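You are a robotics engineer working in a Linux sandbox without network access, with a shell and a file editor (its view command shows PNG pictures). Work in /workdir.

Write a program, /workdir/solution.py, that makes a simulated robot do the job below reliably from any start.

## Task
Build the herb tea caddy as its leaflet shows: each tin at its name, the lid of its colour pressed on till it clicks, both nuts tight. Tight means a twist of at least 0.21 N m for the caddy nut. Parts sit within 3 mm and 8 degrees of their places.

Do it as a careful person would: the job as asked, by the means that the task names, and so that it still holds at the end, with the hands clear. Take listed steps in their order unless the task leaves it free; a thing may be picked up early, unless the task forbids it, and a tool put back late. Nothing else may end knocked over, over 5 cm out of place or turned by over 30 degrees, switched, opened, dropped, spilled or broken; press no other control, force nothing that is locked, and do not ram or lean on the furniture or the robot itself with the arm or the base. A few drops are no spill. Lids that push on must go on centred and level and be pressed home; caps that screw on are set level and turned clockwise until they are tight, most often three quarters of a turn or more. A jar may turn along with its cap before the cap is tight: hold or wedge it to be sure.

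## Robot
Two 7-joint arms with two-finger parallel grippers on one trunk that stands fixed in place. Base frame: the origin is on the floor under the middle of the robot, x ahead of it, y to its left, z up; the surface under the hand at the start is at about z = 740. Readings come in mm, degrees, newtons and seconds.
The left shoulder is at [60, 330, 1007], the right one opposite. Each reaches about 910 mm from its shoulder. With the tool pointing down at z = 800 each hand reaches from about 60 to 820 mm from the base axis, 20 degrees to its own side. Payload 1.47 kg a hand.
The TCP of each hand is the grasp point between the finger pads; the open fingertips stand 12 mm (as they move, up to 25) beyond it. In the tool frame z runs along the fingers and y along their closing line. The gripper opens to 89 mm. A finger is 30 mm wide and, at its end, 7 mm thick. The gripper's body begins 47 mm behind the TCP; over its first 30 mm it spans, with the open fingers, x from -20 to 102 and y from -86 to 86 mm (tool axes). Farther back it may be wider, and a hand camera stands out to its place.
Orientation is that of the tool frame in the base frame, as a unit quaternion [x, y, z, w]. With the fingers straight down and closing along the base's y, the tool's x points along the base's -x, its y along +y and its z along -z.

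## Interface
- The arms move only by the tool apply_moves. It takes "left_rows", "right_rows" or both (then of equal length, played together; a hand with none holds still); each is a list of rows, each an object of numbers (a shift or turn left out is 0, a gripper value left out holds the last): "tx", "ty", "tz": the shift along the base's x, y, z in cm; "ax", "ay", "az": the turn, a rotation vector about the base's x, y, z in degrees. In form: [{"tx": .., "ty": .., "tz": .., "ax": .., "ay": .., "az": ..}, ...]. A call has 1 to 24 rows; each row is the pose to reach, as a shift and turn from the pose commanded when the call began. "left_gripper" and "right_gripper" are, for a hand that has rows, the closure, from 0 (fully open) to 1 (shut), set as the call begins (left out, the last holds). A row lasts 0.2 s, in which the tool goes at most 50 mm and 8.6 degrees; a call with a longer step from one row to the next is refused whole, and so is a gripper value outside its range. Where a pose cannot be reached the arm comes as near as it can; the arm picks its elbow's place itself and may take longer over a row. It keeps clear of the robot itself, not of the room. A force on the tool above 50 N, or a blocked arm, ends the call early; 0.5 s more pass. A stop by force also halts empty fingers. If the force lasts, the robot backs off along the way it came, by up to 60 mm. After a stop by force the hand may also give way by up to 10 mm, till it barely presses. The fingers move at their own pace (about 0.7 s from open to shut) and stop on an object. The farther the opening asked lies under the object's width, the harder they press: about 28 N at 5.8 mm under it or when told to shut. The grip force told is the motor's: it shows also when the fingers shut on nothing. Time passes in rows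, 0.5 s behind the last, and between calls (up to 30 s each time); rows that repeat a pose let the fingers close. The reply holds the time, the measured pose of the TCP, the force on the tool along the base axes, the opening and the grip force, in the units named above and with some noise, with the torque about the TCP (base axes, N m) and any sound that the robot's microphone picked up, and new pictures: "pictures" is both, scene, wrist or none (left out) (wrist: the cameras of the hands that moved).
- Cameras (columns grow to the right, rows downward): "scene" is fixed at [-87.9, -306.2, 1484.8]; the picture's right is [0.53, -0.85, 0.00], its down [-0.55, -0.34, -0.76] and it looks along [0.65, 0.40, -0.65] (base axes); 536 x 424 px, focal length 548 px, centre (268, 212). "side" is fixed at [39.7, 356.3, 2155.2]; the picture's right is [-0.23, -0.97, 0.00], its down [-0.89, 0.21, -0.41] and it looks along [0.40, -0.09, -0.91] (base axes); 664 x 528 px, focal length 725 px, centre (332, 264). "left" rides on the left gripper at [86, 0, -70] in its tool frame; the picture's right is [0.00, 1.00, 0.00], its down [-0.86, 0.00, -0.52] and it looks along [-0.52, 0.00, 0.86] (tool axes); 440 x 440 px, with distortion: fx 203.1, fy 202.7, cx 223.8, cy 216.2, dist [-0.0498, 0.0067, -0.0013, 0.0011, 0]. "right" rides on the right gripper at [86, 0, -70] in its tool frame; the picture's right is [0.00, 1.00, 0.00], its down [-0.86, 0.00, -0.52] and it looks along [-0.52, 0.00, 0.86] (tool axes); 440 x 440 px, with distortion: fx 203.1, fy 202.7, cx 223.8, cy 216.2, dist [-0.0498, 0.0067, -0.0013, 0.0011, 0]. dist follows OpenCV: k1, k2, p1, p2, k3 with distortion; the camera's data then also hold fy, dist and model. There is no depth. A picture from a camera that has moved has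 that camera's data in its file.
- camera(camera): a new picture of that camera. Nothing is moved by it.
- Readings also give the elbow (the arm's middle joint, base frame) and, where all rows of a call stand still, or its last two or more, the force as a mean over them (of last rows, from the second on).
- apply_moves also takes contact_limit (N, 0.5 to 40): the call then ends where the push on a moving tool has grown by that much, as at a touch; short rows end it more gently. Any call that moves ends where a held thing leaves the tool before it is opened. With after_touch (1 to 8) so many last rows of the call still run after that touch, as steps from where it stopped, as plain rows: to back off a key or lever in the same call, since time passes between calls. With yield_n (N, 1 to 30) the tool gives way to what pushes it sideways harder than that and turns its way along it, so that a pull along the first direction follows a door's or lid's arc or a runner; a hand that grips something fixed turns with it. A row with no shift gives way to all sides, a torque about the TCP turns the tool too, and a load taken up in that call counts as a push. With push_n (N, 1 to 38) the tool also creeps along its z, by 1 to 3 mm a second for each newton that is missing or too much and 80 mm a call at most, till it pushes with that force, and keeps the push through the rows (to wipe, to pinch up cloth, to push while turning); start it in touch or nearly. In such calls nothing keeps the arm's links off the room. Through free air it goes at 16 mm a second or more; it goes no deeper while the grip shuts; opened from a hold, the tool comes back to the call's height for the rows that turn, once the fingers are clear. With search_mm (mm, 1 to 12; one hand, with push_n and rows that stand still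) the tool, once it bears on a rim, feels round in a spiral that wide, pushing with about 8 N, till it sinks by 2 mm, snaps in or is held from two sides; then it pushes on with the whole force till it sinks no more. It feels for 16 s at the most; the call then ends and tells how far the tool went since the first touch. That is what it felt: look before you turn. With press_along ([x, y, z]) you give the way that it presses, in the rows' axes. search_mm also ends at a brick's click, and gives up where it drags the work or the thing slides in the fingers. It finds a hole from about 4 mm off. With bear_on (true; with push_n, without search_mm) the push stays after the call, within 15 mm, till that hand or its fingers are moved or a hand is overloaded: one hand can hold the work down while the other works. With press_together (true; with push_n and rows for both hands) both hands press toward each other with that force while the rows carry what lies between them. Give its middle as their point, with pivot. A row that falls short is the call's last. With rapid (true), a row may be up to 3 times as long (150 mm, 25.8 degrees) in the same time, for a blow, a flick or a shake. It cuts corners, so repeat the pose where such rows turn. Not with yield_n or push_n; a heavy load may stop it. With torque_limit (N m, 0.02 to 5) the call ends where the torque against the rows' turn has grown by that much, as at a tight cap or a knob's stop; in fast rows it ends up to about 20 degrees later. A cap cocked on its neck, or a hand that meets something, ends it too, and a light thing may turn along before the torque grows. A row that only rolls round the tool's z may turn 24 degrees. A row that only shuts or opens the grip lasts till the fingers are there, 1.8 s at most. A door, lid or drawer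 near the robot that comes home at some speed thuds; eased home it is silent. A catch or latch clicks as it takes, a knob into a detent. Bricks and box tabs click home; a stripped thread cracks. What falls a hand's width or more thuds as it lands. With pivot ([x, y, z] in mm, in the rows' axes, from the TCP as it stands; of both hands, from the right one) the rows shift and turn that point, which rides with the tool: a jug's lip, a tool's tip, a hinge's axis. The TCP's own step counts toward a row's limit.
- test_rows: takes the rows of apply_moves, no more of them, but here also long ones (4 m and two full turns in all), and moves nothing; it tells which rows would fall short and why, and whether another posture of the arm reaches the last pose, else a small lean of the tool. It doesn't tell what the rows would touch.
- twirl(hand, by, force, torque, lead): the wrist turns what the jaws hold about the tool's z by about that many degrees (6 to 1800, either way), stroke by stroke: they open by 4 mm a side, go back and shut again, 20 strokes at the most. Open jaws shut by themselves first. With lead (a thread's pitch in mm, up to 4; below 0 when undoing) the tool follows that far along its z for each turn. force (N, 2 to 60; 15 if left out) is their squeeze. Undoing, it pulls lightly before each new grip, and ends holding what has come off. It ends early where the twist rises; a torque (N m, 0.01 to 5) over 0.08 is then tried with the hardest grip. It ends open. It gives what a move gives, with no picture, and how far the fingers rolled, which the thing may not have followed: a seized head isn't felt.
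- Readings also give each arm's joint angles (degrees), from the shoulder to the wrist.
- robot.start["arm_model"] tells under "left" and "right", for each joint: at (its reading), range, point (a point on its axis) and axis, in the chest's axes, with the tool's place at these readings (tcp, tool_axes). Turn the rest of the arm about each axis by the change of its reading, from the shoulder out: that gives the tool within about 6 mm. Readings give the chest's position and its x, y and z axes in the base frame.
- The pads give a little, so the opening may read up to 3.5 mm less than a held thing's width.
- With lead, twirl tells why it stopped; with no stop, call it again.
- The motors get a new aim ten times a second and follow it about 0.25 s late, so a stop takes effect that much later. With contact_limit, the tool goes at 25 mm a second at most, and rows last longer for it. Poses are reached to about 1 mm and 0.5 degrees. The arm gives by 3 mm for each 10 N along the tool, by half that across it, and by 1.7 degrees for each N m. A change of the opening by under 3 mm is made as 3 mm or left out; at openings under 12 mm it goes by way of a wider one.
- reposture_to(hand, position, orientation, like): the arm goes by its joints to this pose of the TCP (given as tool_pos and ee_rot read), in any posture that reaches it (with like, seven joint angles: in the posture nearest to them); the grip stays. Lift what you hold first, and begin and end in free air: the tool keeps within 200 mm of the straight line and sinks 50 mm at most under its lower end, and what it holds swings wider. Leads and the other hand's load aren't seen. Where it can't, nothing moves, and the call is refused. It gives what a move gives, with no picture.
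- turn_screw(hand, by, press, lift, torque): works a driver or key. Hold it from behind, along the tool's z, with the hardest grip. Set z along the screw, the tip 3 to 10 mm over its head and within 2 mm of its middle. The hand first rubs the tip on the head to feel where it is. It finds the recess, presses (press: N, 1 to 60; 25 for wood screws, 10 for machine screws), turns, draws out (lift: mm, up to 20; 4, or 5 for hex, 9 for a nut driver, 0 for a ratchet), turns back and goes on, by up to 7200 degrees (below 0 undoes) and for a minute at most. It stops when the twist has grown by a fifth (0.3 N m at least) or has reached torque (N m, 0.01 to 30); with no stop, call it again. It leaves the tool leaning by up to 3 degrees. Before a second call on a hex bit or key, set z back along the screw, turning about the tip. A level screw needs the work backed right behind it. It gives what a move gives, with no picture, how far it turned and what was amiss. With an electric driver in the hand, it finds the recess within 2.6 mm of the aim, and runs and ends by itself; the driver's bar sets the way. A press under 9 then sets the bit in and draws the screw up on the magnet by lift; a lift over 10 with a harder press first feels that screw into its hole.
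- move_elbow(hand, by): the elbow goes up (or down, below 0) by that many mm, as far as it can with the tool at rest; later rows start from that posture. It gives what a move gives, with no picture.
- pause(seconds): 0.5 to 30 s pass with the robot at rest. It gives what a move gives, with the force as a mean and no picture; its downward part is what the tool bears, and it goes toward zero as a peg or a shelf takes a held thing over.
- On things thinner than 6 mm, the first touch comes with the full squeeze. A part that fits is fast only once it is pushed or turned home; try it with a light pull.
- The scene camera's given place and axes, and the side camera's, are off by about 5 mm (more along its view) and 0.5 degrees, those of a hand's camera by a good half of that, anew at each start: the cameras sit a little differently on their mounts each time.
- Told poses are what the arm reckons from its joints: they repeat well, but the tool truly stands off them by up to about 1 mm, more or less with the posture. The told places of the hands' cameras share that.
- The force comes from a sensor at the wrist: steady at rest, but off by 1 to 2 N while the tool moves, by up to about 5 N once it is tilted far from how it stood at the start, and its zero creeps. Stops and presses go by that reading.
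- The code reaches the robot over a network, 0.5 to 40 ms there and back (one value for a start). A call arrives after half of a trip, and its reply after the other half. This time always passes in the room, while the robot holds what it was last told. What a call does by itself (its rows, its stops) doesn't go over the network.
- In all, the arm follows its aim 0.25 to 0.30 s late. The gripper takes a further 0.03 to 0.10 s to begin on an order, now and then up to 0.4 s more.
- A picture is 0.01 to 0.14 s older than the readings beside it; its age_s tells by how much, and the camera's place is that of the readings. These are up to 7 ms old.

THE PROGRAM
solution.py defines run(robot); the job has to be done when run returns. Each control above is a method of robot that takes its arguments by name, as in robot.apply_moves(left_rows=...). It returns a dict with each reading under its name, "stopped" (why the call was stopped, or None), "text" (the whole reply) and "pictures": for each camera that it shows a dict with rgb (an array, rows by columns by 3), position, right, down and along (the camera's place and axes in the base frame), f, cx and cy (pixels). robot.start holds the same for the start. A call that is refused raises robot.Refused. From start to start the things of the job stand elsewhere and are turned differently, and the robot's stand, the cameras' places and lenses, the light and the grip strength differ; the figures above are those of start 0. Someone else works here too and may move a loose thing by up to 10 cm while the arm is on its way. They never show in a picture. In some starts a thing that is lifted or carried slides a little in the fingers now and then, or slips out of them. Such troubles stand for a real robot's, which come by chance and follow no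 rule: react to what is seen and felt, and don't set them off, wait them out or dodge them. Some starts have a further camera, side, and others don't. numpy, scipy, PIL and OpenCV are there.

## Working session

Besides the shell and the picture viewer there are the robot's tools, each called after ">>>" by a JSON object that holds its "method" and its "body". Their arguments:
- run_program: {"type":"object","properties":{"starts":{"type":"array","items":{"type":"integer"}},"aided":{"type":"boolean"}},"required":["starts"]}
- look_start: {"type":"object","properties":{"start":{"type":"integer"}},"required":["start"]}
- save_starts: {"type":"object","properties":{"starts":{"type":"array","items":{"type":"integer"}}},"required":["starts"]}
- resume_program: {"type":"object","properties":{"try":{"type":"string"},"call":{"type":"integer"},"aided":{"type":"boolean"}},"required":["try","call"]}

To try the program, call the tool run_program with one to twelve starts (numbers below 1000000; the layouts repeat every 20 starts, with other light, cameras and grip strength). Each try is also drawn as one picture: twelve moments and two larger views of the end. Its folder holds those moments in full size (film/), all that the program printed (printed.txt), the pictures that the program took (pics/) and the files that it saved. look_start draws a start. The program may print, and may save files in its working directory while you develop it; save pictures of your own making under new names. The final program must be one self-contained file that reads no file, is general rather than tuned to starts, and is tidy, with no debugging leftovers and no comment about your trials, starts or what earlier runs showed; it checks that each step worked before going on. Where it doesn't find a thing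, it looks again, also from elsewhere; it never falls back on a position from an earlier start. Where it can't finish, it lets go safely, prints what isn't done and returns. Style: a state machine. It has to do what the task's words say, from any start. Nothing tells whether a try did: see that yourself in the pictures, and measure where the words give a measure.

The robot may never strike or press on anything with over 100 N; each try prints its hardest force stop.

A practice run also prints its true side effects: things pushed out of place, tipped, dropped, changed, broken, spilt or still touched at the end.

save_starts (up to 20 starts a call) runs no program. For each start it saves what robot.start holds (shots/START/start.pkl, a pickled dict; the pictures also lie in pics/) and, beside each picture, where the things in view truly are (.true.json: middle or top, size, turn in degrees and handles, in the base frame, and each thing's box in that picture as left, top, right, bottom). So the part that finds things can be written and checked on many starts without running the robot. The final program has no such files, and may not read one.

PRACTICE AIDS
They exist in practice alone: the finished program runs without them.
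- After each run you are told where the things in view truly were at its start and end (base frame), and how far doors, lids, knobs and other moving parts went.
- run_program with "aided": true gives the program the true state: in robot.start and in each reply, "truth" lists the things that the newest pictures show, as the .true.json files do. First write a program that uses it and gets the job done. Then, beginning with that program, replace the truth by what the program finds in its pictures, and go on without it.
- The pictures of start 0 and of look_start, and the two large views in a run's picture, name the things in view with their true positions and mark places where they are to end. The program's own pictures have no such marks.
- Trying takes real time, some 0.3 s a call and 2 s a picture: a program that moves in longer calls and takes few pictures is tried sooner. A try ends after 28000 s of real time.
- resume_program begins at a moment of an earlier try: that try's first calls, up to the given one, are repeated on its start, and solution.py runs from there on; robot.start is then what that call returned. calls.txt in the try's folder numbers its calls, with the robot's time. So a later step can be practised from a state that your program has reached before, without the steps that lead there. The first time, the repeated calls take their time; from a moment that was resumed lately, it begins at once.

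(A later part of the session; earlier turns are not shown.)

```bash
cd /workdir && cat src/p4_motion.py src/p5_plan.py
```

```text
# ---------------------------------------------------------------- arms

class Trouble(Exception):
    """A step did not go as planned."""


class Link:
    """The robot and its newest readings."""

    def __init__(self, robot):
        self.robot, self.reply = robot, robot.start

    def ask(self, control, **arguments):
        try:
            return getattr(self.robot, control)(**arguments)
        except self.robot.Refused as refusal:
            raise Trouble(f"{control} was refused: {refusal}") from None

    def act(self, control, **arguments):
        self.reply = self.ask(control, **arguments)
        return self.reply


class Arm:
    """An arm with its hand and camera.

    held is the part in its fingers and hold that part's pose there. aim is the commanded pose, from which
    the rows of a move count, and rest the force that the wrist reads in free air.
    """

    WRIST, WRIST_OFFSET, STRETCH = 247.0, 76.0, 644.0
    ROWS = 22
    GIVE = np.array([0.15, 0.15, 0.3])

    def __init__(self, link, name):
        self.link, self.name, self.side = link, name, 1 if name == "left" else -1
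        self.shoulder = link.reply["chest position"] + np.array([60.0, 330.0 * self.side, 0.0])
        pictures = link.reply["pictures"]
        if name not in pictures:
            pictures = link.ask("camera", camera=name)["pictures"]
        self.camera = Camera(pictures[name], self.pose)
        self.held = self.hold = None
        self.aim, self.rest = self.pose, self.reading("force")

    def reading(self, key):
        return np.array(self.link.reply[f"{self.name}_{key}"], float)

    @property
    def pose(self):
        return Pose(self.reading("tool_pos"), Rotation.from_quat(self.reading("ee_rot")).as_matrix())

    @property
    def gap(self):
        return float(self.reading("finger_gap"))

    @property
    def load(self):
        return self.reading("force") - self.rest

    def look(self):
        picture = self.link.ask("camera", camera=self.name)["pictures"][self.name]
        return View(self.camera, picture["rgb"], self.pose, gripper_solids(self.gap)[:9])

    def radial(self, point):
        return unit((point - self.shoulder) * LEVEL)

    def leaning(self, point, lean):
        """The direction that leans so far from straight down, away from the shoulder."""
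        return self.radial(point) * math.sin(math.radians(lean)) - UP * math.cos(math.radians(lean))

    def posed(self, point, way, twist):
        """The tool at this point with its fingers that way. The wrist's stop lies at twist 0 and 360."""
        return Pose(point, swing(-UP, way) @ downward(heading(point - self.shoulder) + twist))

    def twist(self, pose):
        return (heading(swing(pose.z, -UP) @ -pose.x) - heading(pose.p - self.shoulder)) % 360

    def slack(self, pose):
        """How much farther the arm could stretch at this pose."""
        wrist = pose.p - self.WRIST * pose.z - self.shoulder
        return self.STRETCH - norm(wrist - self.WRIST_OFFSET * unit(wrist - pose.z * (wrist @ pose.z)))

    def reaches(self, pose):
        return (self.slack(pose) > 0 and abs(self.twist(pose) - 180) < 150
                and norm((pose.p - self.shoulder) * LEVEL) > 230)

    def drawn_in(self, pose):
        """The pose, brought toward the shoulder as far as it takes to reach it."""
        return pose.shifted(self.radial(pose.p) * min(0.0, 1.2 * self.slack(pose)))

    def path(self, start, goal):
        """The poses of a straight move that does not take the wrist across its stop."""
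        first, last = self.twist(start), self.twist(goal)
        if abs(first - 180) > 150:
            wrist = 180 + self.side * self.reading("joint angles")[6]
            first = wrist + wrap(first - wrist)
        turn = rotvec(swing(start.z, goal.z))

        def between(share):
            return self.posed(start.p + (goal.p - start.p) * share, rot(turn * share) @ start.z,
                              first + (last - first) * share)

        shares = np.linspace(0, 1, 17)
        rows = np.cumsum([0] + [1e-6 + max(norm(b.p - a.p) / 40, norm(rotvec(b.R @ a.R.T)) / 7)
                                for a, b in itertools.pairwise(map(between, shares))])
        steps = np.linspace(0, rows[-1], 1 + math.ceil(rows[-1]))
        return [between(share) for share in np.interp(steps[1:], rows, shares)]

    def rows(self, poses):
        steps = [[*(pose.p - self.aim.p) / 10, *rotvec(pose.R @ self.aim.R.T)] for pose in poses]
        return [dict(zip(("tx", "ty", "tz", "ax", "ay", "az"), map(float, step))) for step in steps]

    def track_aim(self, expected):
        """Work out the commanded pose from where it should lie and from how the arm stands under its load."""
        felt = self.pose @ Pose(-self.GIVE * (self.load @ self.pose.R))
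        self.aim = expected.toward(felt, 0.25 if expected.apart(felt) < 2.5 else 1.0)

    def play(self, poses, gap=None, **options):
        """Move through the poses. Tells whether a limit given in the options ended the move."""
        if gap is not None:
            options[f"{self.name}_gripper"] = float(np.clip(1 - gap / FULL_GAP, 0, 1))
        for first in range(0, len(poses), self.ROWS):
            way = [self.aim] + poses[first:first + self.ROWS]
            stopped = self.link.act("apply_moves", **{f"{self.name}_rows": self.rows(way[1:])}, **options)["stopped"]
            if stopped:
                passed = [a.toward(b, k / 8) for a, b in itertools.pairwise(way) for k in range(9)]
                self.aim = min(passed, key=self.pose.apart)
                self.aim = self.aim if self.aim.apart(self.pose) < 3 else self.pose
            elif "push_n" in options:
                self.track_aim(way[-1].shifted(UP * (self.pose.p[2] - way[-1].p[2] - self.GIVE[2] * self.load[2])))
            else:
                self.track_aim(way[-1])
            if self.held:
                self.held.pose = self.pose @ self.hold
                if gap is None and self.gap < self.held.shape.width - 5:
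                    raise Trouble(f"the {self.held.name} left the fingers")
            if stopped and "asked" in stopped:
                return True
            if stopped:
                raise Trouble(stopped)
        return False

    def move(self, goal, gap=None, within=2.0):
        """Go straight to the goal."""
        for _ in range(3):
            self.play(self.path(self.aim, goal) + [goal], gap)
            if self.pose.apart(goal) < within:
                return
        if self.pose.apart(goal) > 6:
            raise Trouble(f"the {self.name} arm fell short")

    def feel(self, goal, limit, step=2.5):
        """Go slowly toward the goal. Tells whether a touch ended the move."""
        count = math.ceil(self.aim.apart(goal) / step + 0.01)
        return self.play([self.aim.toward(goal, (k + 1) / count) for k in range(count)], contact_limit=limit)

    def wiggle(self, about, reach, turn, push):
        """Feel round about this pose while bearing down lightly."""
        centre = about.shifted(UP * (self.pose.p[2] - about.p[2]))
        across = np.array([unit(about.x * LEVEL), unit(about.y * LEVEL)])
        poses = []
        for k in range(1, self.ROWS + 1):
            size = min(1.0, k / 11) * (k < self.ROWS)
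            shift = reach * size * np.sin([0.5 * k, 1.2 * k]) @ across
            poses.append(centre.turned(spin(turn * size * math.sin(0.8 * k))).shifted(shift))
        self.play(poses, push_n=push, press_along=[0.0, 0.0, -1.0])

    def grip(self, gap):
        """Set the opening and wait till the fingers stand still."""
        self.play([self.aim] * 2, gap)
        for _ in range(2):
            if abs(self.gap - gap) < 3.5 or self.reading("finger_force") > 12:
                return
            self.play([self.aim] * 3, gap)


# ---------------------------------------------------------------- the parts and the scene

AREA = ((330, -560), (1000, 860))
BACK_AREA = ((680, -330), (1100, 680))
MARGIN = 15.0
APPROACH = 70.0
STROKE = 27.0


@dataclass(frozen=True)
class Handling:
    """How a kind of part is taken and put in. Lengths are in mm, angles in degrees, forces in N."""

    depth: float                    # of the fingertips below its top
    release: float                  # the opening beyond its width when it is let go
    hover: float                    # above its place, for the last look
    touch: float                    # the push that counts as a touch
    wiggle: tuple                   # shift, turn and push with which it feels its way in
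    spins: tuple = (0, 180)         # the turns in which it fits its place
    leans: tuple = (0, -8, 8)       # of the fingers about their closing line
    rolls: tuple = (0,)             # of the fingers about its length
    offsets: tuple = (0,)           # of the fingers along its length


ANY_SPIN = tuple(range(0, 360, 15))
ROLLS = (0, -7, 7, -14, 14, -21, 21)
LONG_DIVIDER = Handling(18, 12, 60, 4, (1.4, 0.6, 3), rolls=ROLLS, offsets=(0, -57, 57))
CROSS_DIVIDER = Handling(18, 12, 60, 4, (1.4, 0.6, 3), rolls=ROLLS, offsets=(-26, 26))
TIN = Handling(19, 5.5, 70, 3, (2.0, 0.0, 2), spins=ANY_SPIN)
LID = Handling(11, 5, 34, 2.5, (1.5, 0.0, 1.5), spins=ANY_SPIN)
HANDLE = Handling(18, 16, 38, 3, (1.4, 0.5, 3), rolls=ROLLS, offsets=(0, -15, 15))
NUT = Handling(10.4, 7, 26, 3, (1.2, 0.0, 2), leans=(0,))
LID_SET, LID_HOME = 7.3, 6.2
NUT_HOME, NUT_TRAVEL = FOOT_TOP + 14, 6.0


class Part(Thing):
    """place is where it belongs and seat where it has been put, both in the box's frame."""

    def __init__(self, name, shape, handling, place, tin=None):
        super().__init__(name, shape)
        self.handling, self.place, self.tin = handling, place, tin
        self.seat = None
        self.done = False
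        self.troubles = 0
        self.shunned = []


def leaflet_parts():
    """The parts in the order of the leaflet."""
    parts = [Part("long divider", divider_shape(89.5, (-30, 30)), LONG_DIVIDER, Pose())]
    parts += [Part(f"{which} cross divider", divider_shape(59.5, ()), CROSS_DIVIDER, Pose((x, 0, 0), spin(90)))
              for which, x in (("first", 30), ("second", -30))]
    tins = {colour: Part(f"{colour} tin", tin_shape(colour), TIN, Pose((*cell, 60 - BOX_DEPTH)))
            for colour, cell in CELLS.items()}
    parts += tins.values()
    parts += [Part(f"{colour} lid", lid_shape(colour), LID, tin.place.shifted(UP * LID_SET), tin)
              for colour, tin in tins.items()]
    parts.append(Part("handle", handle_shape(), HANDLE, Pose((0, 0, FOOT_TOP + 76))))
    parts += [Part(f"{which} nut", nut_shape(), NUT, Pose((x, 0, NUT_HOME + NUT_TRAVEL)))
              for which, x in (("first", STUD_X), ("second", -STUD_X))]
    return parts


class Scene:
    """What is known of the things on the table."""

    def __init__(self):
        self.box = Thing("box", box_shape())
        self.leaflet = Thing("leaflet", leaflet_shape())
        self.mats = [Thing("mat", mat_shape(160, 139)), Thing("mat", mat_shape(158, 128))]
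        self.table = Thing("table", Shape([block(2000, 2000, (-400, 0))]), Pose(UP * TABLE))
        self.stands = []
        self.parts = leaflet_parts()

    def of_kind(self, *kinds):
        return [part for part in self.parts if any(part.handling is kind for kind in kinds)]

    def others(self, thing=None):
        """The things that may hide this one."""
        return [t for t in (self.box, self.leaflet, *self.parts) if t.pose and t is not thing]

    def obstacles(self, thing=None):
        return self.others(thing) + [t for t in (self.table, *self.mats, *self.stands) if t.pose]

    def find(self, thing, views, area=AREA):
        """Search the views for the thing. Tells whether it is there."""
        floor = TABLE + (6 if thing.shape.width else 0)
        others = self.others(thing) + [mat for mat in self.mats if thing in self.mats and mat.pose]
        score, pose = Search(thing, views, others, *area).best(floor)
        if score > FOUND:
            thing.pose, thing.views = pose, list(views)
        return score > FOUND

    def refit(self, thing, views, slack, starts=(), axes=np.eye(3)):
        """Fit the thing anew, from other starts if need be. Tells whether the last view shows it."""
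        others, best = self.others(thing), (0.0, None)
        for start in (thing.pose, *starts):
            trial = thing.at(start)
            fit([trial], views, others, slack, COARSE, axes)
            best = max(best, (merit(trial, views[-1:], others), trial.pose), key=first_item)
            if best[0] > SURE:
                break
        if best[0] > FOUND:
            thing.pose = best[1]
        return best[0] > FOUND

    def track_box(self, views):
        """Follow the box, with all that sits in it. Tells whether it is about where it was."""
        pose = self.box.pose
        starts = [pose.shifted(spin(a)[:, 0] * 6) for a in range(0, 360, 90)]
        starts += [pose.turned(spin(3 * s)) for s in SIGNS]
        seen = self.refit(self.box, views, SLIDING, starts)
        self.carry_along()
        return seen

    def carry_along(self):
        for part in self.parts:
            if part.seat:
                part.pose = self.box.pose @ part.seat

    def target(self, part):
        """Where the part has to go. A lid goes onto its tin as that stands."""
        if part.tin:
            return self.box.pose @ Pose(part.tin.seat.p * LEVEL + UP * part.place.p[2])
        return self.box.pose @ part.place

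    def rooms(self, movers, obstacles, most):
        return np.array([min(mover.clearance(thing, most) for mover in movers) for thing in obstacles])

    def crowding(self, movers, part):
        """A cost that grows as the movers come near things other than the part."""
        rooms = self.rooms(movers, self.obstacles(part), 8.0)
        if rooms.min() < -1:
            return math.inf
        return float(((8 - rooms) ** 2).sum() / 4 + 40 * np.maximum(0, 1.5 - rooms).sum())

    def route(self, arm, goal, gap):
        """The poses of the lowest way to the goal that keeps the hand and its load clear."""
        start, obstacles = arm.pose, self.obstacles(arm.held)

        def movers(tool):
            return [hand(tool, gap)] + ([arm.held.at(tool @ arm.hold)] if arm.held else [])

        def room(tool):
            return self.rooms(movers(tool), obstacles, MARGIN).min()

        def raised(tool, level):
            return arm.drawn_in(tool.shifted(UP * max(0, level - min(m.bottom for m in movers(tool)))))

        ends = [(tool, room(tool)) for tool in (start, goal)]
        for height in (105, 150, 210, 290):
            stops = [start, raised(start, TABLE + height), raised(goal, TABLE + height), goal]
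            poses = [pose for a, b in itertools.pairwise(stops) if a.apart(b) > 1 for pose in arm.path(a, b) + [b]]
            halves = [Pose((a.p + b.p) / 2, b.R) for a, b in itertools.pairwise(poses) if norm(a.p - b.p) > 20]
            if all(room(tool) > min(MARGIN, *(at + 0.15 * tool.apart(end) for end, at in ends)) - 1.5
                   for tool in poses + halves):
                return poses
        raise Trouble("there is no clear way")


# ---------------------------------------------------------------- planning grips and moves

@dataclass
class Plan:
    """How to move a part. With a spot it is only brought there, to be taken anew."""

    arm: Arm
    grip: Pose      # the tool in the part's frame
    gap: float      # the opening on the way to the part
    cost: float
    spot: Pose = None


def centred(part, hold):
    """The part's pose in the tool's frame once the fingers have shut on it."""
    z = unit(hold.z * [1, 0, 1])
    y = np.array([0, 1 if part.shape.round or hold.y[1] > 0 else -1, 0])
    return Pose(hold.p * [1, 0, 1], np.array([cross(y, z), y, z]).T)


def grip_at(part, depth, beyond, lean, offset=0.0, roll=0.0):
    """The tool in the part's frame, with the fingertips so far beyond a point at that depth."""
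    axes = rot((roll, 0, 0)) @ rot((0, lean, 0)) @ downward(0)
    return Pose(np.array([offset, 0, -depth]) + axes[:, 2] * (beyond - tip_length(part.shape.width)), axes)


def top_grip(part, lean, offset=0.0, roll=0.0):
    beyond = 6 - 15 * abs(math.tan(math.radians(lean)))
    return grip_at(part, part.handling.depth - 6, beyond, lean, offset, roll)


def all_round(part, grip):
    return [Pose(R=spin(yaw)) @ grip for yaw in (ANY_SPIN if part.shape.round else (0, 180))]


def turned_on_spot(part, pose, turn):
    return pose.turned(spin(turn), part.at(pose).middle)


def strain(arm, tool):
    """A cost that grows toward the ends of the arm's reach and of the wrist's twist."""
    if not (arm.reaches(tool) and arm.reaches(tool.shifted(UP * APPROACH))):
        return math.inf
    return (abs(arm.twist(tool) - 180) / 75) ** 3 + max(0, 12 - arm.slack(tool)) / 2


class Planner:
    def __init__(self, scene, worker, helper):
        self.scene, self.worker, self.helper = scene, worker, helper

    def plan(self, part):
        plan = self.direct(part) or (self.relay(part) if part.shape.round else None)
        if not plan:
            raise Trouble(f"there is no way to take the {part.name}")
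        return plan

    def best_grip(self, part, choices):
        """The cheapest of these (cost, arm, grip) that finds room at the part."""
        rated = []
        for cost, arm, grip in choices:
            tool = part.pose @ grip
            cost += strain(arm, tool) + 25 * sum(tool.apart(tried) < 25 for tried in part.shunned)
            rated += [(cost + extra, arm, grip, part.shape.width + more) for more, extra in ((20, 0), (12, 6), (7, 16))]
        best, least = None, math.inf
        for cost, arm, grip, gap in sorted(rated, key=first_item):
            if cost >= least:
                break
            tool = part.pose @ grip
            hands = [hand(tool, part.shape.width)] + [hand(tool.shifted(-tool.z * back), gap) for back in (0, 30)]
            cost += self.scene.crowding(hands, part)
            if cost < least:
                best, least = Plan(arm, grip, gap, cost), cost
        return best

    def setting(self, arm, part, hold, target, spins):
        """The cheapest way to set the held part on the target: its cost and the turn of the part."""
        best = (math.inf, None)
        for turn in spins:
            tool = turned_on_spot(part, target, turn) @ hold.inverse()
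            swings = [tool.turned(spin(s * STROKE)) for s in SIGNS] if part.handling is NUT else []
            cost = max(strain(arm, pose) for pose in [tool, *swings])
            cost += norm(tool.z * LEVEL) * angle(tool.z * LEVEL, arm.radial(tool.p)) / 10
            if cost < best[0]:
                cost += self.scene.crowding([hand(tool, part.shape.width + part.handling.release)], part)
                best = min(best, (cost, turn), key=first_item)
        return best

    def direct(self, part):
        """A grip with which the working arm can put the part into the box."""
        way, choices = part.handling, []
        if part.tilt > 30:
            return None
        for lean, offset in itertools.product(way.leans, way.offsets):
            hold = top_grip(part, lean, offset).inverse()
            cost = self.setting(self.worker, part, hold, self.scene.target(part), way.spins)[0]
            cost += abs(lean) + abs(offset) / 4
            choices += [(cost + 1.5 * abs(roll), self.worker, grip) for roll in way.rolls
                        for grip in all_round(part, top_grip(part, lean, offset, roll))]
        return self.best_grip(part, choices)

    def relay_choices(self, part, leans):
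        """For each arm and each way to hold the part, the grips all round it with their costs."""
        if part.handling is TIN:
            grips = [(lean ** 2 / 100 + extra, grip_at(part, depth, 8, lean * s)) for lean in leans for s in SIGNS
                     for depth, extra in ((28, 0), (15, 8))]
        else:
            grips = [(lean ** 2 / 30, top_grip(part, lean * s)) for lean in leans if lean < 20 for s in SIGNS]
        return [[(cost + angle((part.pose @ turned).z, -UP) ** 2 / 100, arm, turned)
                 for turned in all_round(part, grip)]
                for cost, grip in grips for arm in (self.worker, self.helper)]

    def relay(self, part):
        """Stand the part where the working arm can take it, or else lay it where that can be done."""
        for leans, rest in ((range(0, 57, 8), UPRIGHT), (range(64, 129, 8), ON_END)):
            plans = [self.best_grip(part, choices) for choices in self.relay_choices(part, leans)]
            best, least = None, math.inf
            for plan in sorted(filter(None, plans), key=lambda plan: plan.cost)[:10]:
                if plan.cost + 5 < least:
                    cost, plan.spot = self.spot(plan.arm, part, centred(part, plan.grip.inverse()), rest)
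                    if plan.cost + cost < least:
                        best, least = plan, plan.cost + cost
            if best:
                return best
        return None

    def free_ground(self, part, radius):
        """Level and free places between the mats' outer edges, and the room round each."""
        scene = self.scene
        bounds = np.vstack([t.surface()[1] for t in (scene.box, *scene.mats) if t.pose])
        low, high = bounds.min(0)[:2] + radius + 10, bounds.max(0)[:2] - radius
        places = np.array([(x, y, TABLE) for x in np.arange(low[0], high[0], 12)
                           for y in np.arange(low[1], high[1], 12)])
        level = np.ones(len(places), bool)
        for mat in (mat for mat in scene.mats if mat.pose):
            outside = (np.abs(mat.pose.into(places)[:, :2]) - mat.shape.solids[0].half[:2]).max(1)
            level &= np.abs(outside) > radius + 10
            places[outside < 0, 2] += mat.shape.height
        places = places[level]
        rooms = [t.distance(places + UP * z) for t in scene.others(part) + scene.stands for z in (8, 40)]
        return places, np.min(rooms, axis=0) - radius

    def spot(self, arm, part, hold, rest):
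        """The cost and the pose of the best spot for this arm to set the part down on."""
        places, rooms = self.free_ground(part, 25 if rest == UPRIGHT else 38)
        taker = self.worker if rest == UPRIGHT else arm
        far, near = (np.linalg.norm((places - a.shoulder) * LEVEL, axis=1) for a in (taker, arm))
        costs = (np.maximum(0, far - (650 if rest == UPRIGHT else 560)) + np.maximum(0, near - 650) / 4
                 + 1.5 * np.maximum(0, (45 if rest == UPRIGHT else 70) - rooms))
        costs[(rooms < 8) | (far > 700)] = math.inf
        best = (math.inf, None)
        for _ in range(12):
            k = np.argmin(costs + 0.02 * np.linalg.norm(places - part.pose.p, axis=1))
            if costs[k] + 3 >= best[0]:
                break
            lie = part.at(Pose(R=spin(heading(arm.shoulder - places[k])) @ rot(rest)))
            if (lie.pose @ hold.inverse()).z[2] > 0:
                lie.pose = lie.pose @ Pose(R=spin(180))
            pose = lie.pose.shifted(places[k] - lie.middle * LEVEL - UP * lie.bottom)
            cost, turn = self.setting(arm, part, hold, pose, ANY_SPIN if rest == UPRIGHT else range(-75, 76, 15))
            if costs[k] + cost < best[0]:
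                best = (costs[k] + cost, turned_on_spot(part, pose, turn))
            costs[np.linalg.norm(places - places[k], axis=1) < 30] = math.inf
        return best

    def box_in_reach(self, box):
        points = box.out([(s * STUD_X, 0, 45) for s in SIGNS] + [(*cell, 45) for cell in CELLS.values()])
        return all(self.worker.slack(Pose(p + UP * APPROACH, downward(0))) > 3 for p in points)

    def box_shift(self):
        """The least move of the box that brings all its places within the working arm's reach."""
        scene = self.scene
        box, inward = scene.box.pose, -self.worker.radial(scene.box.pose.p)
        loose = [t for t in scene.obstacles(scene.box) if t is not scene.table and not getattr(t, "seat", None)]
        least = min(4.0, scene.rooms([scene.box], loose, 4.0).min()) - 0.5
        moves = itertools.product(range(10, 150, 5), range(-60, 61, 20), (0, -8, 8, -16, 16))
        for far, side, turn in sorted(moves, key=lambda m: m[0] + abs(m[1]) / 20 + abs(m[2])):
            shift = spin(side) @ inward
            way = [box.turned(spin(turn * s)).shifted(shift * far * s) for s in (0.25, 0.5, 0.75, 1)]
            if (self.box_in_reach(way[-1].shifted(-inward * 5))
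                    and scene.rooms([scene.box.at(pose) for pose in way], loose, 4.0).min() > least):
                return way[-1]
        raise Trouble("the box is out of reach and has no room to be moved")
```

```bash
cd /workdir && cat src/p6_job.py
```

```text
# ---------------------------------------------------------------- the job

# Where the cameras stand for a look over the table, as the left arm takes them; mirrored for the right.
LOOKOUTS = {"left": ((500, 570, 1080), (660, 580, 1110), (540, 420, 1100), (640, 280, 1130),
                     (480, 230, 1080), (560, 80, 1110)),
            "right": ((470, -10, 1080), (660, -30, 1130), (560, -140, 1080), (680, -230, 1110),
                      (470, -280, 1080))}
MOST_TROUBLES = 8
HARDEST_PRESS = 45.0
TIGHT = 0.3


class Job:
    """The state machine. Each state does one step, checks it and returns the next state."""

    def __init__(self, robot):
        self.link = Link(robot)
        self.left, self.right = Arm(self.link, "left"), Arm(self.link, "right")
        self.scene = Scene()
        self.planner = Planner(self.scene, self.left, self.right)
        self.arm, self.part, self.plan = self.left, self.scene.parts[0], None
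        self.turn = 0
        self.surveyed = self.inspected = False
        self.last_seen = None
        self.visits = collections.Counter()

    def run(self, state):
        while state:
            self.visits[self.part, state.__name__] += 1
            try:
                if state == self.pick and self.visits[self.part, "pick"] > MOST_TROUBLES + 3:
                    raise Trouble("it has been taken up too often")
                state = state()
            except Trouble as trouble:
                print(f"{self.part.name}: {trouble}")
                self.part.troubles += 1
                if self.part.troubles > MOST_TROUBLES + 2:
                    break
                state = self.recover if self.part.troubles <= MOST_TROUBLES else self.give_up
        missing = [part.name for part in self.scene.parts if not part.done]
        print("Not done: " + ", ".join(missing) if missing else "The caddy is built.")

    # ------------------------------------------------------------ moves and looks that states share

    def travel(self, goal, gap=None):
        arm = self.arm
        arm.play(self.scene.route(arm, goal, max(arm.gap, gap or 0)), gap)
        if arm.pose.apart(goal) > 3:
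            arm.move(goal)

    def park(self):
        self.travel(self.arm.posed(np.array([300.0, 520.0 * self.arm.side, 1060.0]), -UP, 180))

    def use(self, arm):
        if arm is not self.arm:
            self.park()
            self.arm = arm

    def look_at(self, point, height, twist):
        """A view from about that height, with the tool pointing at the point."""
        arm = self.arm
        for lean in range(0, 41, 8):
            way = arm.leaning(point, lean)
            tool = arm.posed(point - way * height, way, twist)
            if arm.slack(tool) > 0:
                break
        self.travel(arm.drawn_in(tool), None if arm.held else FULL_GAP)
        return arm.look()

    def look_over_table(self, shift=(0, 0, 0)):
        views = {}
        for arm in (self.right, self.left):
            self.use(arm)
            for lens in np.add(LOOKOUTS[arm.name], shift):
                tool = arm.posed(lens, arm.leaning(lens, 31), 180)
                self.travel(arm.drawn_in(tool.shifted(-tool.R @ arm.camera.mount.p)), FULL_GAP)
                views.setdefault(arm, []).append(arm.look())
            if not self.surveyed:
                arm.camera.take_balance([view.rgb for view in views[arm]])
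        return views[self.right] + views[self.left]

    def follow_box(self, view):
        """Keep track of the box. Tells whether it was still about where it had been."""
        scene = self.scene
        if scene.track_box([view]):
            return True
        print("The box is not where it was.")
        centre = scene.box.pose.p
        seats = [part for part in scene.parts if part.seat]
        for height in (230, 300):
            views = [self.look_at(centre, height, twist) for twist in (80, 180, 280)]
            for part in seats:
                part.pose = None
            found = scene.find(scene.box, views, (centre[:2] - 300, centre[:2] + 300))
            scene.carry_along()
            if found and scene.track_box(views):
                return False
        raise Trouble("the box is not to be seen")

    def off_centre(self, part):
        """Whether it is worth while to slide this tin or lid toward the middle of its cell."""
        return norm((part.seat.p - part.place.p) * LEVEL) > 1.9 and self.visits[part, "centre"] < 3

    def goal(self):
        """The tool's pose with the held part in its place."""
        target = self.plan.spot or self.scene.target(self.part).turned(spin(self.turn))
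        return target @ self.arm.hold.inverse()

    # ------------------------------------------------------------ states

    def survey(self):
        """Find all things, and find out how the cameras sit on the hands."""
        scene = self.scene
        views = self.look_over_table((0, 15 * self.part.troubles, 10 * self.part.troubles))
        if not scene.find(scene.box, views):
            raise Trouble("the box is not to be seen")
        scene.find(scene.leaflet, views, BACK_AREA)
        close = [self.look_at(scene.box.pose.p, 125, twist) for twist in (180, 290, 60)]
        own = [view for view in views if view.camera is self.left.camera] + close
        for reaches in ((8, 6, 4, 3), FINE, FINE):
            fit([scene.box], own, [], STANDING, reaches, camera=self.left.camera)
        lids = [lid for lid in scene.of_kind(LID) if scene.find(lid, views)]
        for reaches in (COARSE, FINE):
            fit([scene.box] + lids, views + close, [], LOOSE, reaches, camera=self.right.camera)
        fit([scene.box], own, [], STANDING)
        scene.find(scene.leaflet, views, BACK_AREA)
        for lid in lids:
            lid.pose = None
        for thing in scene.of_kind(LID) + scene.of_kind(TIN, HANDLE, LONG_DIVIDER, CROSS_DIVIDER, NUT) + scene.mats:
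            scene.find(thing, views + close)
        scene.stands = [Thing("stands", stands_shape(part.shape.solids[0].half[0]), part.pose)
                        for part in scene.of_kind(LONG_DIVIDER, CROSS_DIVIDER) if part.pose]
        self.surveyed = True
        return self.choose

    def choose(self):
        """Take up the leaflet's next part."""
        left_over = [part for part in self.scene.parts if not part.done]
        if not left_over:
            return self.finish
        self.part = left_over[0]
        if not self.planner.box_in_reach(self.scene.box.pose):
            return self.fetch_box
        if self.part.handling is HANDLE and not self.inspected:
            return self.inspect
        return self.locate if self.part.pose else self.search

    def fetch_box(self):
        """Slide the box within reach by its nearer lug."""
        self.use(self.left)
        scene, arm = self.scene, self.arm
        grips = [Pose((s * 121, 0, tip_length(35) - 12), downward(yaw)) for s in SIGNS for yaw in (0, 180)]
        goal = self.planner.box_shift()
        grip = min(grips, key=lambda g: strain(arm, scene.box.pose @ g) + strain(arm, goal @ g))
        self.travel((scene.box.pose @ grip).shifted(UP * APPROACH), 60)
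        if self.follow_box(arm.look()):
            tool = scene.box.pose @ grip
            if arm.feel(tool, 4, 4):
                raise Trouble("the fingers met something at the box")
            arm.grip(0)
            if abs(arm.gap - 35) > 5:
                raise Trouble("the fingers missed the box")
            arm.feel(goal @ grip, 25, 4)
            scene.box.pose = scene.box.pose.turned(spin(heading(arm.pose.x) - heading(tool.x)), tool.p)
            scene.box.pose = scene.box.pose.shifted((arm.pose.p - tool.p) * LEVEL)
            scene.carry_along()
            arm.grip(60)
            arm.move(arm.pose.shifted(UP * APPROACH))
            self.follow_box(self.look_at(scene.box.pose.p, 125, arm.twist(arm.pose)))
        if not self.planner.box_in_reach(scene.box.pose):
            raise Trouble("the box is still out of reach")
        return self.choose

    def search(self):
        """Look for the part round where it last was, then all over the table."""
        scene, part = self.scene, self.part
        if part.pose:
            self.last_seen = part.middle
        part.pose = part.seat = None
        if self.last_seen is not None:
            centre = self.last_seen * LEVEL + UP * (TABLE + 20)
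            self.use(min((self.left, self.right), key=lambda arm: norm(centre - arm.shoulder)))
            views = [self.look_at(centre, 220, twist) for twist in (70, 180, 290)]
            scene.track_box(views)
            if scene.find(part, views, (centre[:2] - 230, centre[:2] + 230)):
                return self.locate
        self.last_seen = None
        if scene.find(part, self.look_over_table((0, -20 * part.troubles, 10 * part.troubles))):
            return self.locate
        raise Trouble("it is not to be seen")

    def locate(self):
        """Look at the part from close by and settle how to take it."""
        part = self.part
        for _ in range(3):
            self.plan = plan = self.planner.plan(part)
            self.use(plan.arm)
            before = part.pose
            tool = before @ plan.grip
            if part.tilt > 4 and len(part.views) > 3:
                twist = 180 + wrap(self.arm.twist(tool) - 90, 200)
                part.views = part.views + [self.look_at(part.middle, 120, twist)]
            self.travel(tool.shifted(-tool.z * APPROACH), plan.gap)
            if not self.sight(self.arm.look()):
                return self.search
            tool = part.pose @ plan.grip
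            if part.pose.apart(before) < 5 and self.arm.reaches(tool):
                return self.pick
        return self.pick

    def sight(self, view):
        """Correct the loose part's pose by a new view. Tells whether it shows there."""
        part, scene = self.part, self.scene
        before, slack = part.pose, LOOSE if part.shape.round and part.tilt < 45 else RESTING
        if not scene.refit(part, part.views + [view], slack):
            starts = [before.shifted(spin(a)[:, 0] * 7) for a in range(0, 360, 60)]
            if not scene.refit(part, [view], RESTING, starts):
                return False
            part.views = []
        part.views = part.views + [view]
        return True

    def pick(self):
        """Go down round the part, look once more, shut the fingers and lift."""
        arm, part, plan = self.arm, self.part, self.plan
        tool = part.pose @ plan.grip
        arm.move(tool.shifted(-tool.z * APPROACH))
        if arm.feel(tool, 4, 4) and arm.feel(tool, 4) and norm(arm.pose.p - tool.p) > 2:
            part.shunned.append(tool)
            raise Trouble("the fingers met something on the way down")
        if not self.sight(arm.look()):
            raise Trouble("it is not between the fingers")
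        tool = part.pose @ plan.grip
        if norm(tool.p - arm.pose.p) > 1.5:
            arm.feel(Pose(tool.p, arm.pose.R), 4)
        hold = centred(part, arm.pose.inverse() @ part.pose)
        arm.grip(0)
        if abs(arm.gap - part.shape.width) > 3:
            part.shunned.append(tool)
            raise Trouble(f"the fingers shut to {arm.gap:.0f} mm")
        arm.held, arm.hold, part.seat, part.views = part, hold, None, []
        start = arm.pose
        arm.play([start.shifted(UP * z) for z in (4, 10, 20, 35, 52, APPROACH, APPROACH)])
        return self.aim

    def aim(self):
        """Hold the part over its place and measure how it sits in the fingers."""
        arm, part, scene = self.arm, self.part, self.scene
        hover = UP * (APPROACH if self.plan.spot else part.handling.hover)
        for _ in range(4):
            if not self.plan.spot:
                self.turn = self.planner.setting(arm, part, arm.hold, scene.target(part), part.handling.spins)[1]
                if self.turn is None:
                    return self.set_aside
            goal = self.goal()
            self.travel(goal.shifted(hover))
            view = arm.look()
            if not scene.refit(part, [view], HELD_FAST, (), view.tool.R):
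                print("UNSEEN in the fingers")
            arm.hold = view.tool.inverse() @ part.pose
            if not self.plan.spot:
                if not self.follow_box(view):
                    continue
                if part.tin and scene.refit(part.tin, [view], SLIDING):
                    part.tin.seat = scene.box.pose.inverse() @ part.tin.pose
            if self.goal().apart(goal) < 5:
                return self.set_down if self.plan.spot else self.insert
        raise Trouble("it does not come to rest over its place")

    def set_aside(self):
        """Choose a spot for a part that sits too badly in the fingers to be put in."""
        self.plan.spot = self.planner.spot(self.arm, self.part, self.arm.hold, UPRIGHT)[1]
        if not self.plan.spot:
            raise Trouble("there is no room to set it down")
        return self.aim

    def set_down(self):
        """Set the part on its spot and let go."""
        arm, goal = self.arm, self.goal()
        arm.move(goal.shifted(UP * 25))
        for _ in range(3):
            if not arm.feel(goal.shifted(-UP * 12), 3) or arm.pose.p[2] < goal.p[2] + 5:
                break
        else:
            raise Trouble("something is in the way on the spot")
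        self.let_go(self.plan.gap)
        self.part.views = [arm.look()]
        return self.locate if self.scene.refit(self.part, self.part.views, RESTING) else self.search

    def let_go(self, gap):
        arm = self.arm
        arm.held = None
        arm.grip(gap)
        start = arm.pose
        arm.play([start.shifted(-start.z * back) for back in (5, 12, 25, 45, APPROACH, APPROACH)])

    def insert(self):
        """Lower the part into its place, feeling round where it bears on an edge."""
        arm, way, goal = self.arm, self.part.handling, self.goal()
        arm.play([goal.shifted(UP * (way.hover - down)) for down in (0, 6, 12, 12)])
        for attempt in range(5):
            arm.feel(goal.shifted(-UP * 4), way.touch)
            if arm.pose.p[2] < goal.p[2] + 2.8:
                return self.tighten if way is NUT else self.release
            if attempt < 4:
                reach, turn, push = way.wiggle
                arm.wiggle(goal, reach * (1 + attempt / 4), turn, push)
        raise Trouble("it does not go in")

    def release(self):
        part = self.part
        seat = self.scene.box.pose.inverse() @ part.pose
        home = part.place.p[2] - (NUT_TRAVEL if part.handling is NUT else 0)
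        part.seat = Pose(seat.p * LEVEL + UP * home, spin(heading(seat.x)))
        self.let_go(part.shape.width + part.handling.release)
        return self.verify

    def verify(self):
        """See that the part sits in its place."""
        scene, part = self.scene, self.part
        self.arm.grip(FULL_GAP)
        views = [self.arm.look()]
        if not (self.follow_box(views[0]) and scene.refit(part, views, SEATED)):
            views = [self.look_at(part.pose.p, 100, twist) for twist in (100, 260)]
            if not (self.follow_box(views[-1]) and scene.refit(part, views, SEATED)):
                raise Trouble("it does not show in its place")
        part.seat, part.views = scene.box.pose.inverse() @ part.pose, views
        if norm((part.pose.p - scene.target(part).p) * LEVEL) > (5 if part.handling is TIN else 2.5):
            raise Trouble("it sits off its place")
        if part.tin:
            return self.press
        if part.handling is TIN and self.off_centre(part):
            return self.centre
        part.done = True
        return self.choose

    def centre(self):
        """Take a tin that stands off the middle of its cell by its top or its lid, and slide it there."""
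        arm, part = self.arm, self.part
        grip, gap = top_grip(part, 0), part.shape.width + part.handling.release
        turn = self.planner.setting(arm, part, grip.inverse(), part.pose, ANY_SPIN)[1]
        if turn is None:
            raise Trouble("there is no room to centre it")
        tool = part.pose.turned(spin(turn)) @ grip
        self.travel(tool.shifted(UP * APPROACH), gap)
        if arm.feel(tool, 4, 4):
            raise Trouble("the fingers met something on the way down")
        shift = (self.scene.box.pose.out(part.place.p) - part.pose.p) * LEVEL
        arm.grip(0)
        arm.feel(tool.shifted(shift), 3, 1.0)
        for moved in filter(None, (part, part.tin)):
            moved.seat = Pose(moved.place.p * LEVEL + UP * moved.seat.p[2])
        self.scene.carry_along()
        self.let_go(gap)
        return self.inspect if part.tin else self.verify

    def press(self):
        """Press the lid home with the shut fingertips."""
        arm, lid = self.arm, self.part
        top = self.scene.box.pose.out(lid.seat.p * LEVEL + UP * lid.place.p[2])
        tool = Pose(top + UP * tip_length(0), downward(heading(-arm.pose.x)))
        arm.move(tool.shifted(UP * 25), 0)
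        arm.grip(0)
        rest = arm.reading("force")
        arm.feel(tool.shifted(-UP * 6), 4)
        if abs(arm.pose.p[2] - tool.p[2]) > 3:
            raise Trouble("it does not lie level on its tin")
        snapped, push = False, 0.0
        while not snapped and push < HARDEST_PRESS - 2 and arm.pose.p[2] > tool.p[2] - 5:
            depth = min(2.5, (HARDEST_PRESS - push) / 4)
            arm.play([Pose(tool.p * LEVEL + UP * (arm.pose.p[2] - depth), tool.R)] * 2)
            snapped, push = "snap" in self.link.reply["text"], (arm.reading("force") - rest)[2]
        arm.move(tool.shifted(UP * 40), within=4)
        if not snapped:
            raise Trouble("it does not click")
        lid.seat = lid.seat.shifted(UP * (LID_HOME - LID_SET))
        lid.done = True
        return self.choose

    def inspect(self):
        """Before the handle covers them, see that all tins stand in the middle of their cells."""
        self.use(self.left)
        scene = self.scene
        views = [self.look_at(scene.box.pose.p, 150, twist) for twist in (100, 260)]
        if not self.follow_box(views[-1]):
            return self.choose
        scene.track_box(views)
        for lid in scene.of_kind(LID):
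            if scene.refit(lid, views, SEATED):
                lid.seat = scene.box.pose.inverse() @ lid.pose
        for self.part in filter(self.off_centre, scene.of_kind(LID)):
            return self.centre
        self.inspected = True
        return self.choose

    def tighten(self):
        """Screw the nut down in short strokes that keep the fingers clear of the handle."""
        arm, nut = self.arm, self.part
        centre, gap = arm.pose, nut.shape.width + nut.handling.release
        rest = arm.reading("force")

        def arc(first, last, step=8.0):
            return [centre.turned(spin(a)) for a in np.linspace(first, last, 1 + math.ceil(abs(last - first) / step))]

        def regrip():
            now = wrap(heading(arm.pose.x) - heading(centre.x))
            arm.play(arc(now, now) * 2 + arc(now, STROKE), gap)
            arm.grip(0)
            if abs(arm.gap - nut.shape.width) > 3:
                raise Trouble("the fingers lost it")

        arm.play(arc(0, -STROKE, 5), push_n=4)
        arm.held = None
        for stroke in range(60):
            regrip()
            hard = arm.play(arc(STROKE, -STROKE) + arc(-STROKE, -STROKE), torque_limit=TIGHT)
            if hard or arm.reading("wrist_torque")[2] > 0.15:
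                regrip()
                arm.play(arc(STROKE, -STROKE, 3))
                regrip()
                reply = self.link.act("twirl", hand=arm.name, by=20, force=40, torque=TIGHT)
                if "rose to the torque" in reply["text"]:
                    nut.pose = self.scene.target(nut)
                    return self.release
            give = np.clip(0.08 * (arm.reading("force") - rest), -0.3, 0.3) * LEVEL
            centre = centre.shifted(give - UP * (2 * STROKE / 360) * (stroke < 42))
        raise Trouble("it does not get tight")

    def recover(self):
        """Get the hand clear after a trouble and go back to a state that looks afresh."""
        arm, part = self.arm, self.part
        if not self.surveyed:
            return self.survey
        if arm.held and abs(arm.gap - part.shape.width) < 4:
            arm.move(arm.drawn_in(arm.pose.shifted(UP * max(0, TABLE + 90 - part.bottom))), within=4)
            return self.aim
        dropped, arm.held = arm.held, None
        if arm.reading("finger_force") > 12:
            arm.grip(min(FULL_GAP, arm.gap + 8))
        back = max(0, TABLE + 100 - hand(arm.pose, arm.gap).bottom)
        arm.move(arm.drawn_in(arm.pose.shifted(-arm.pose.z * back)), within=4)
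        if not part.done:
            part.seat = None
        return self.search if dropped or not part.pose else self.choose

    def give_up(self):
        """Put down what the hand holds and leave."""
        arm = self.arm
        if arm.held:
            places, rooms = self.planner.free_ground(arm.held, 25)
            near = np.linalg.norm((places - arm.shoulder) * LEVEL, axis=1) < 660
            shift = places[np.argmax(rooms - 1000 * ~near)] - arm.held.middle * LEVEL - UP * arm.held.bottom
            tool = arm.pose.shifted(shift)
            self.travel(tool.shifted(UP * APPROACH))
            arm.feel(tool.shifted(-UP * 15), 4)
        self.let_go(min(FULL_GAP, arm.gap + 12))
        return self.finish

    def finish(self):
        self.park()


def run(robot):
    job = Job(robot)
    job.park()
    job.run(job.survey)
```

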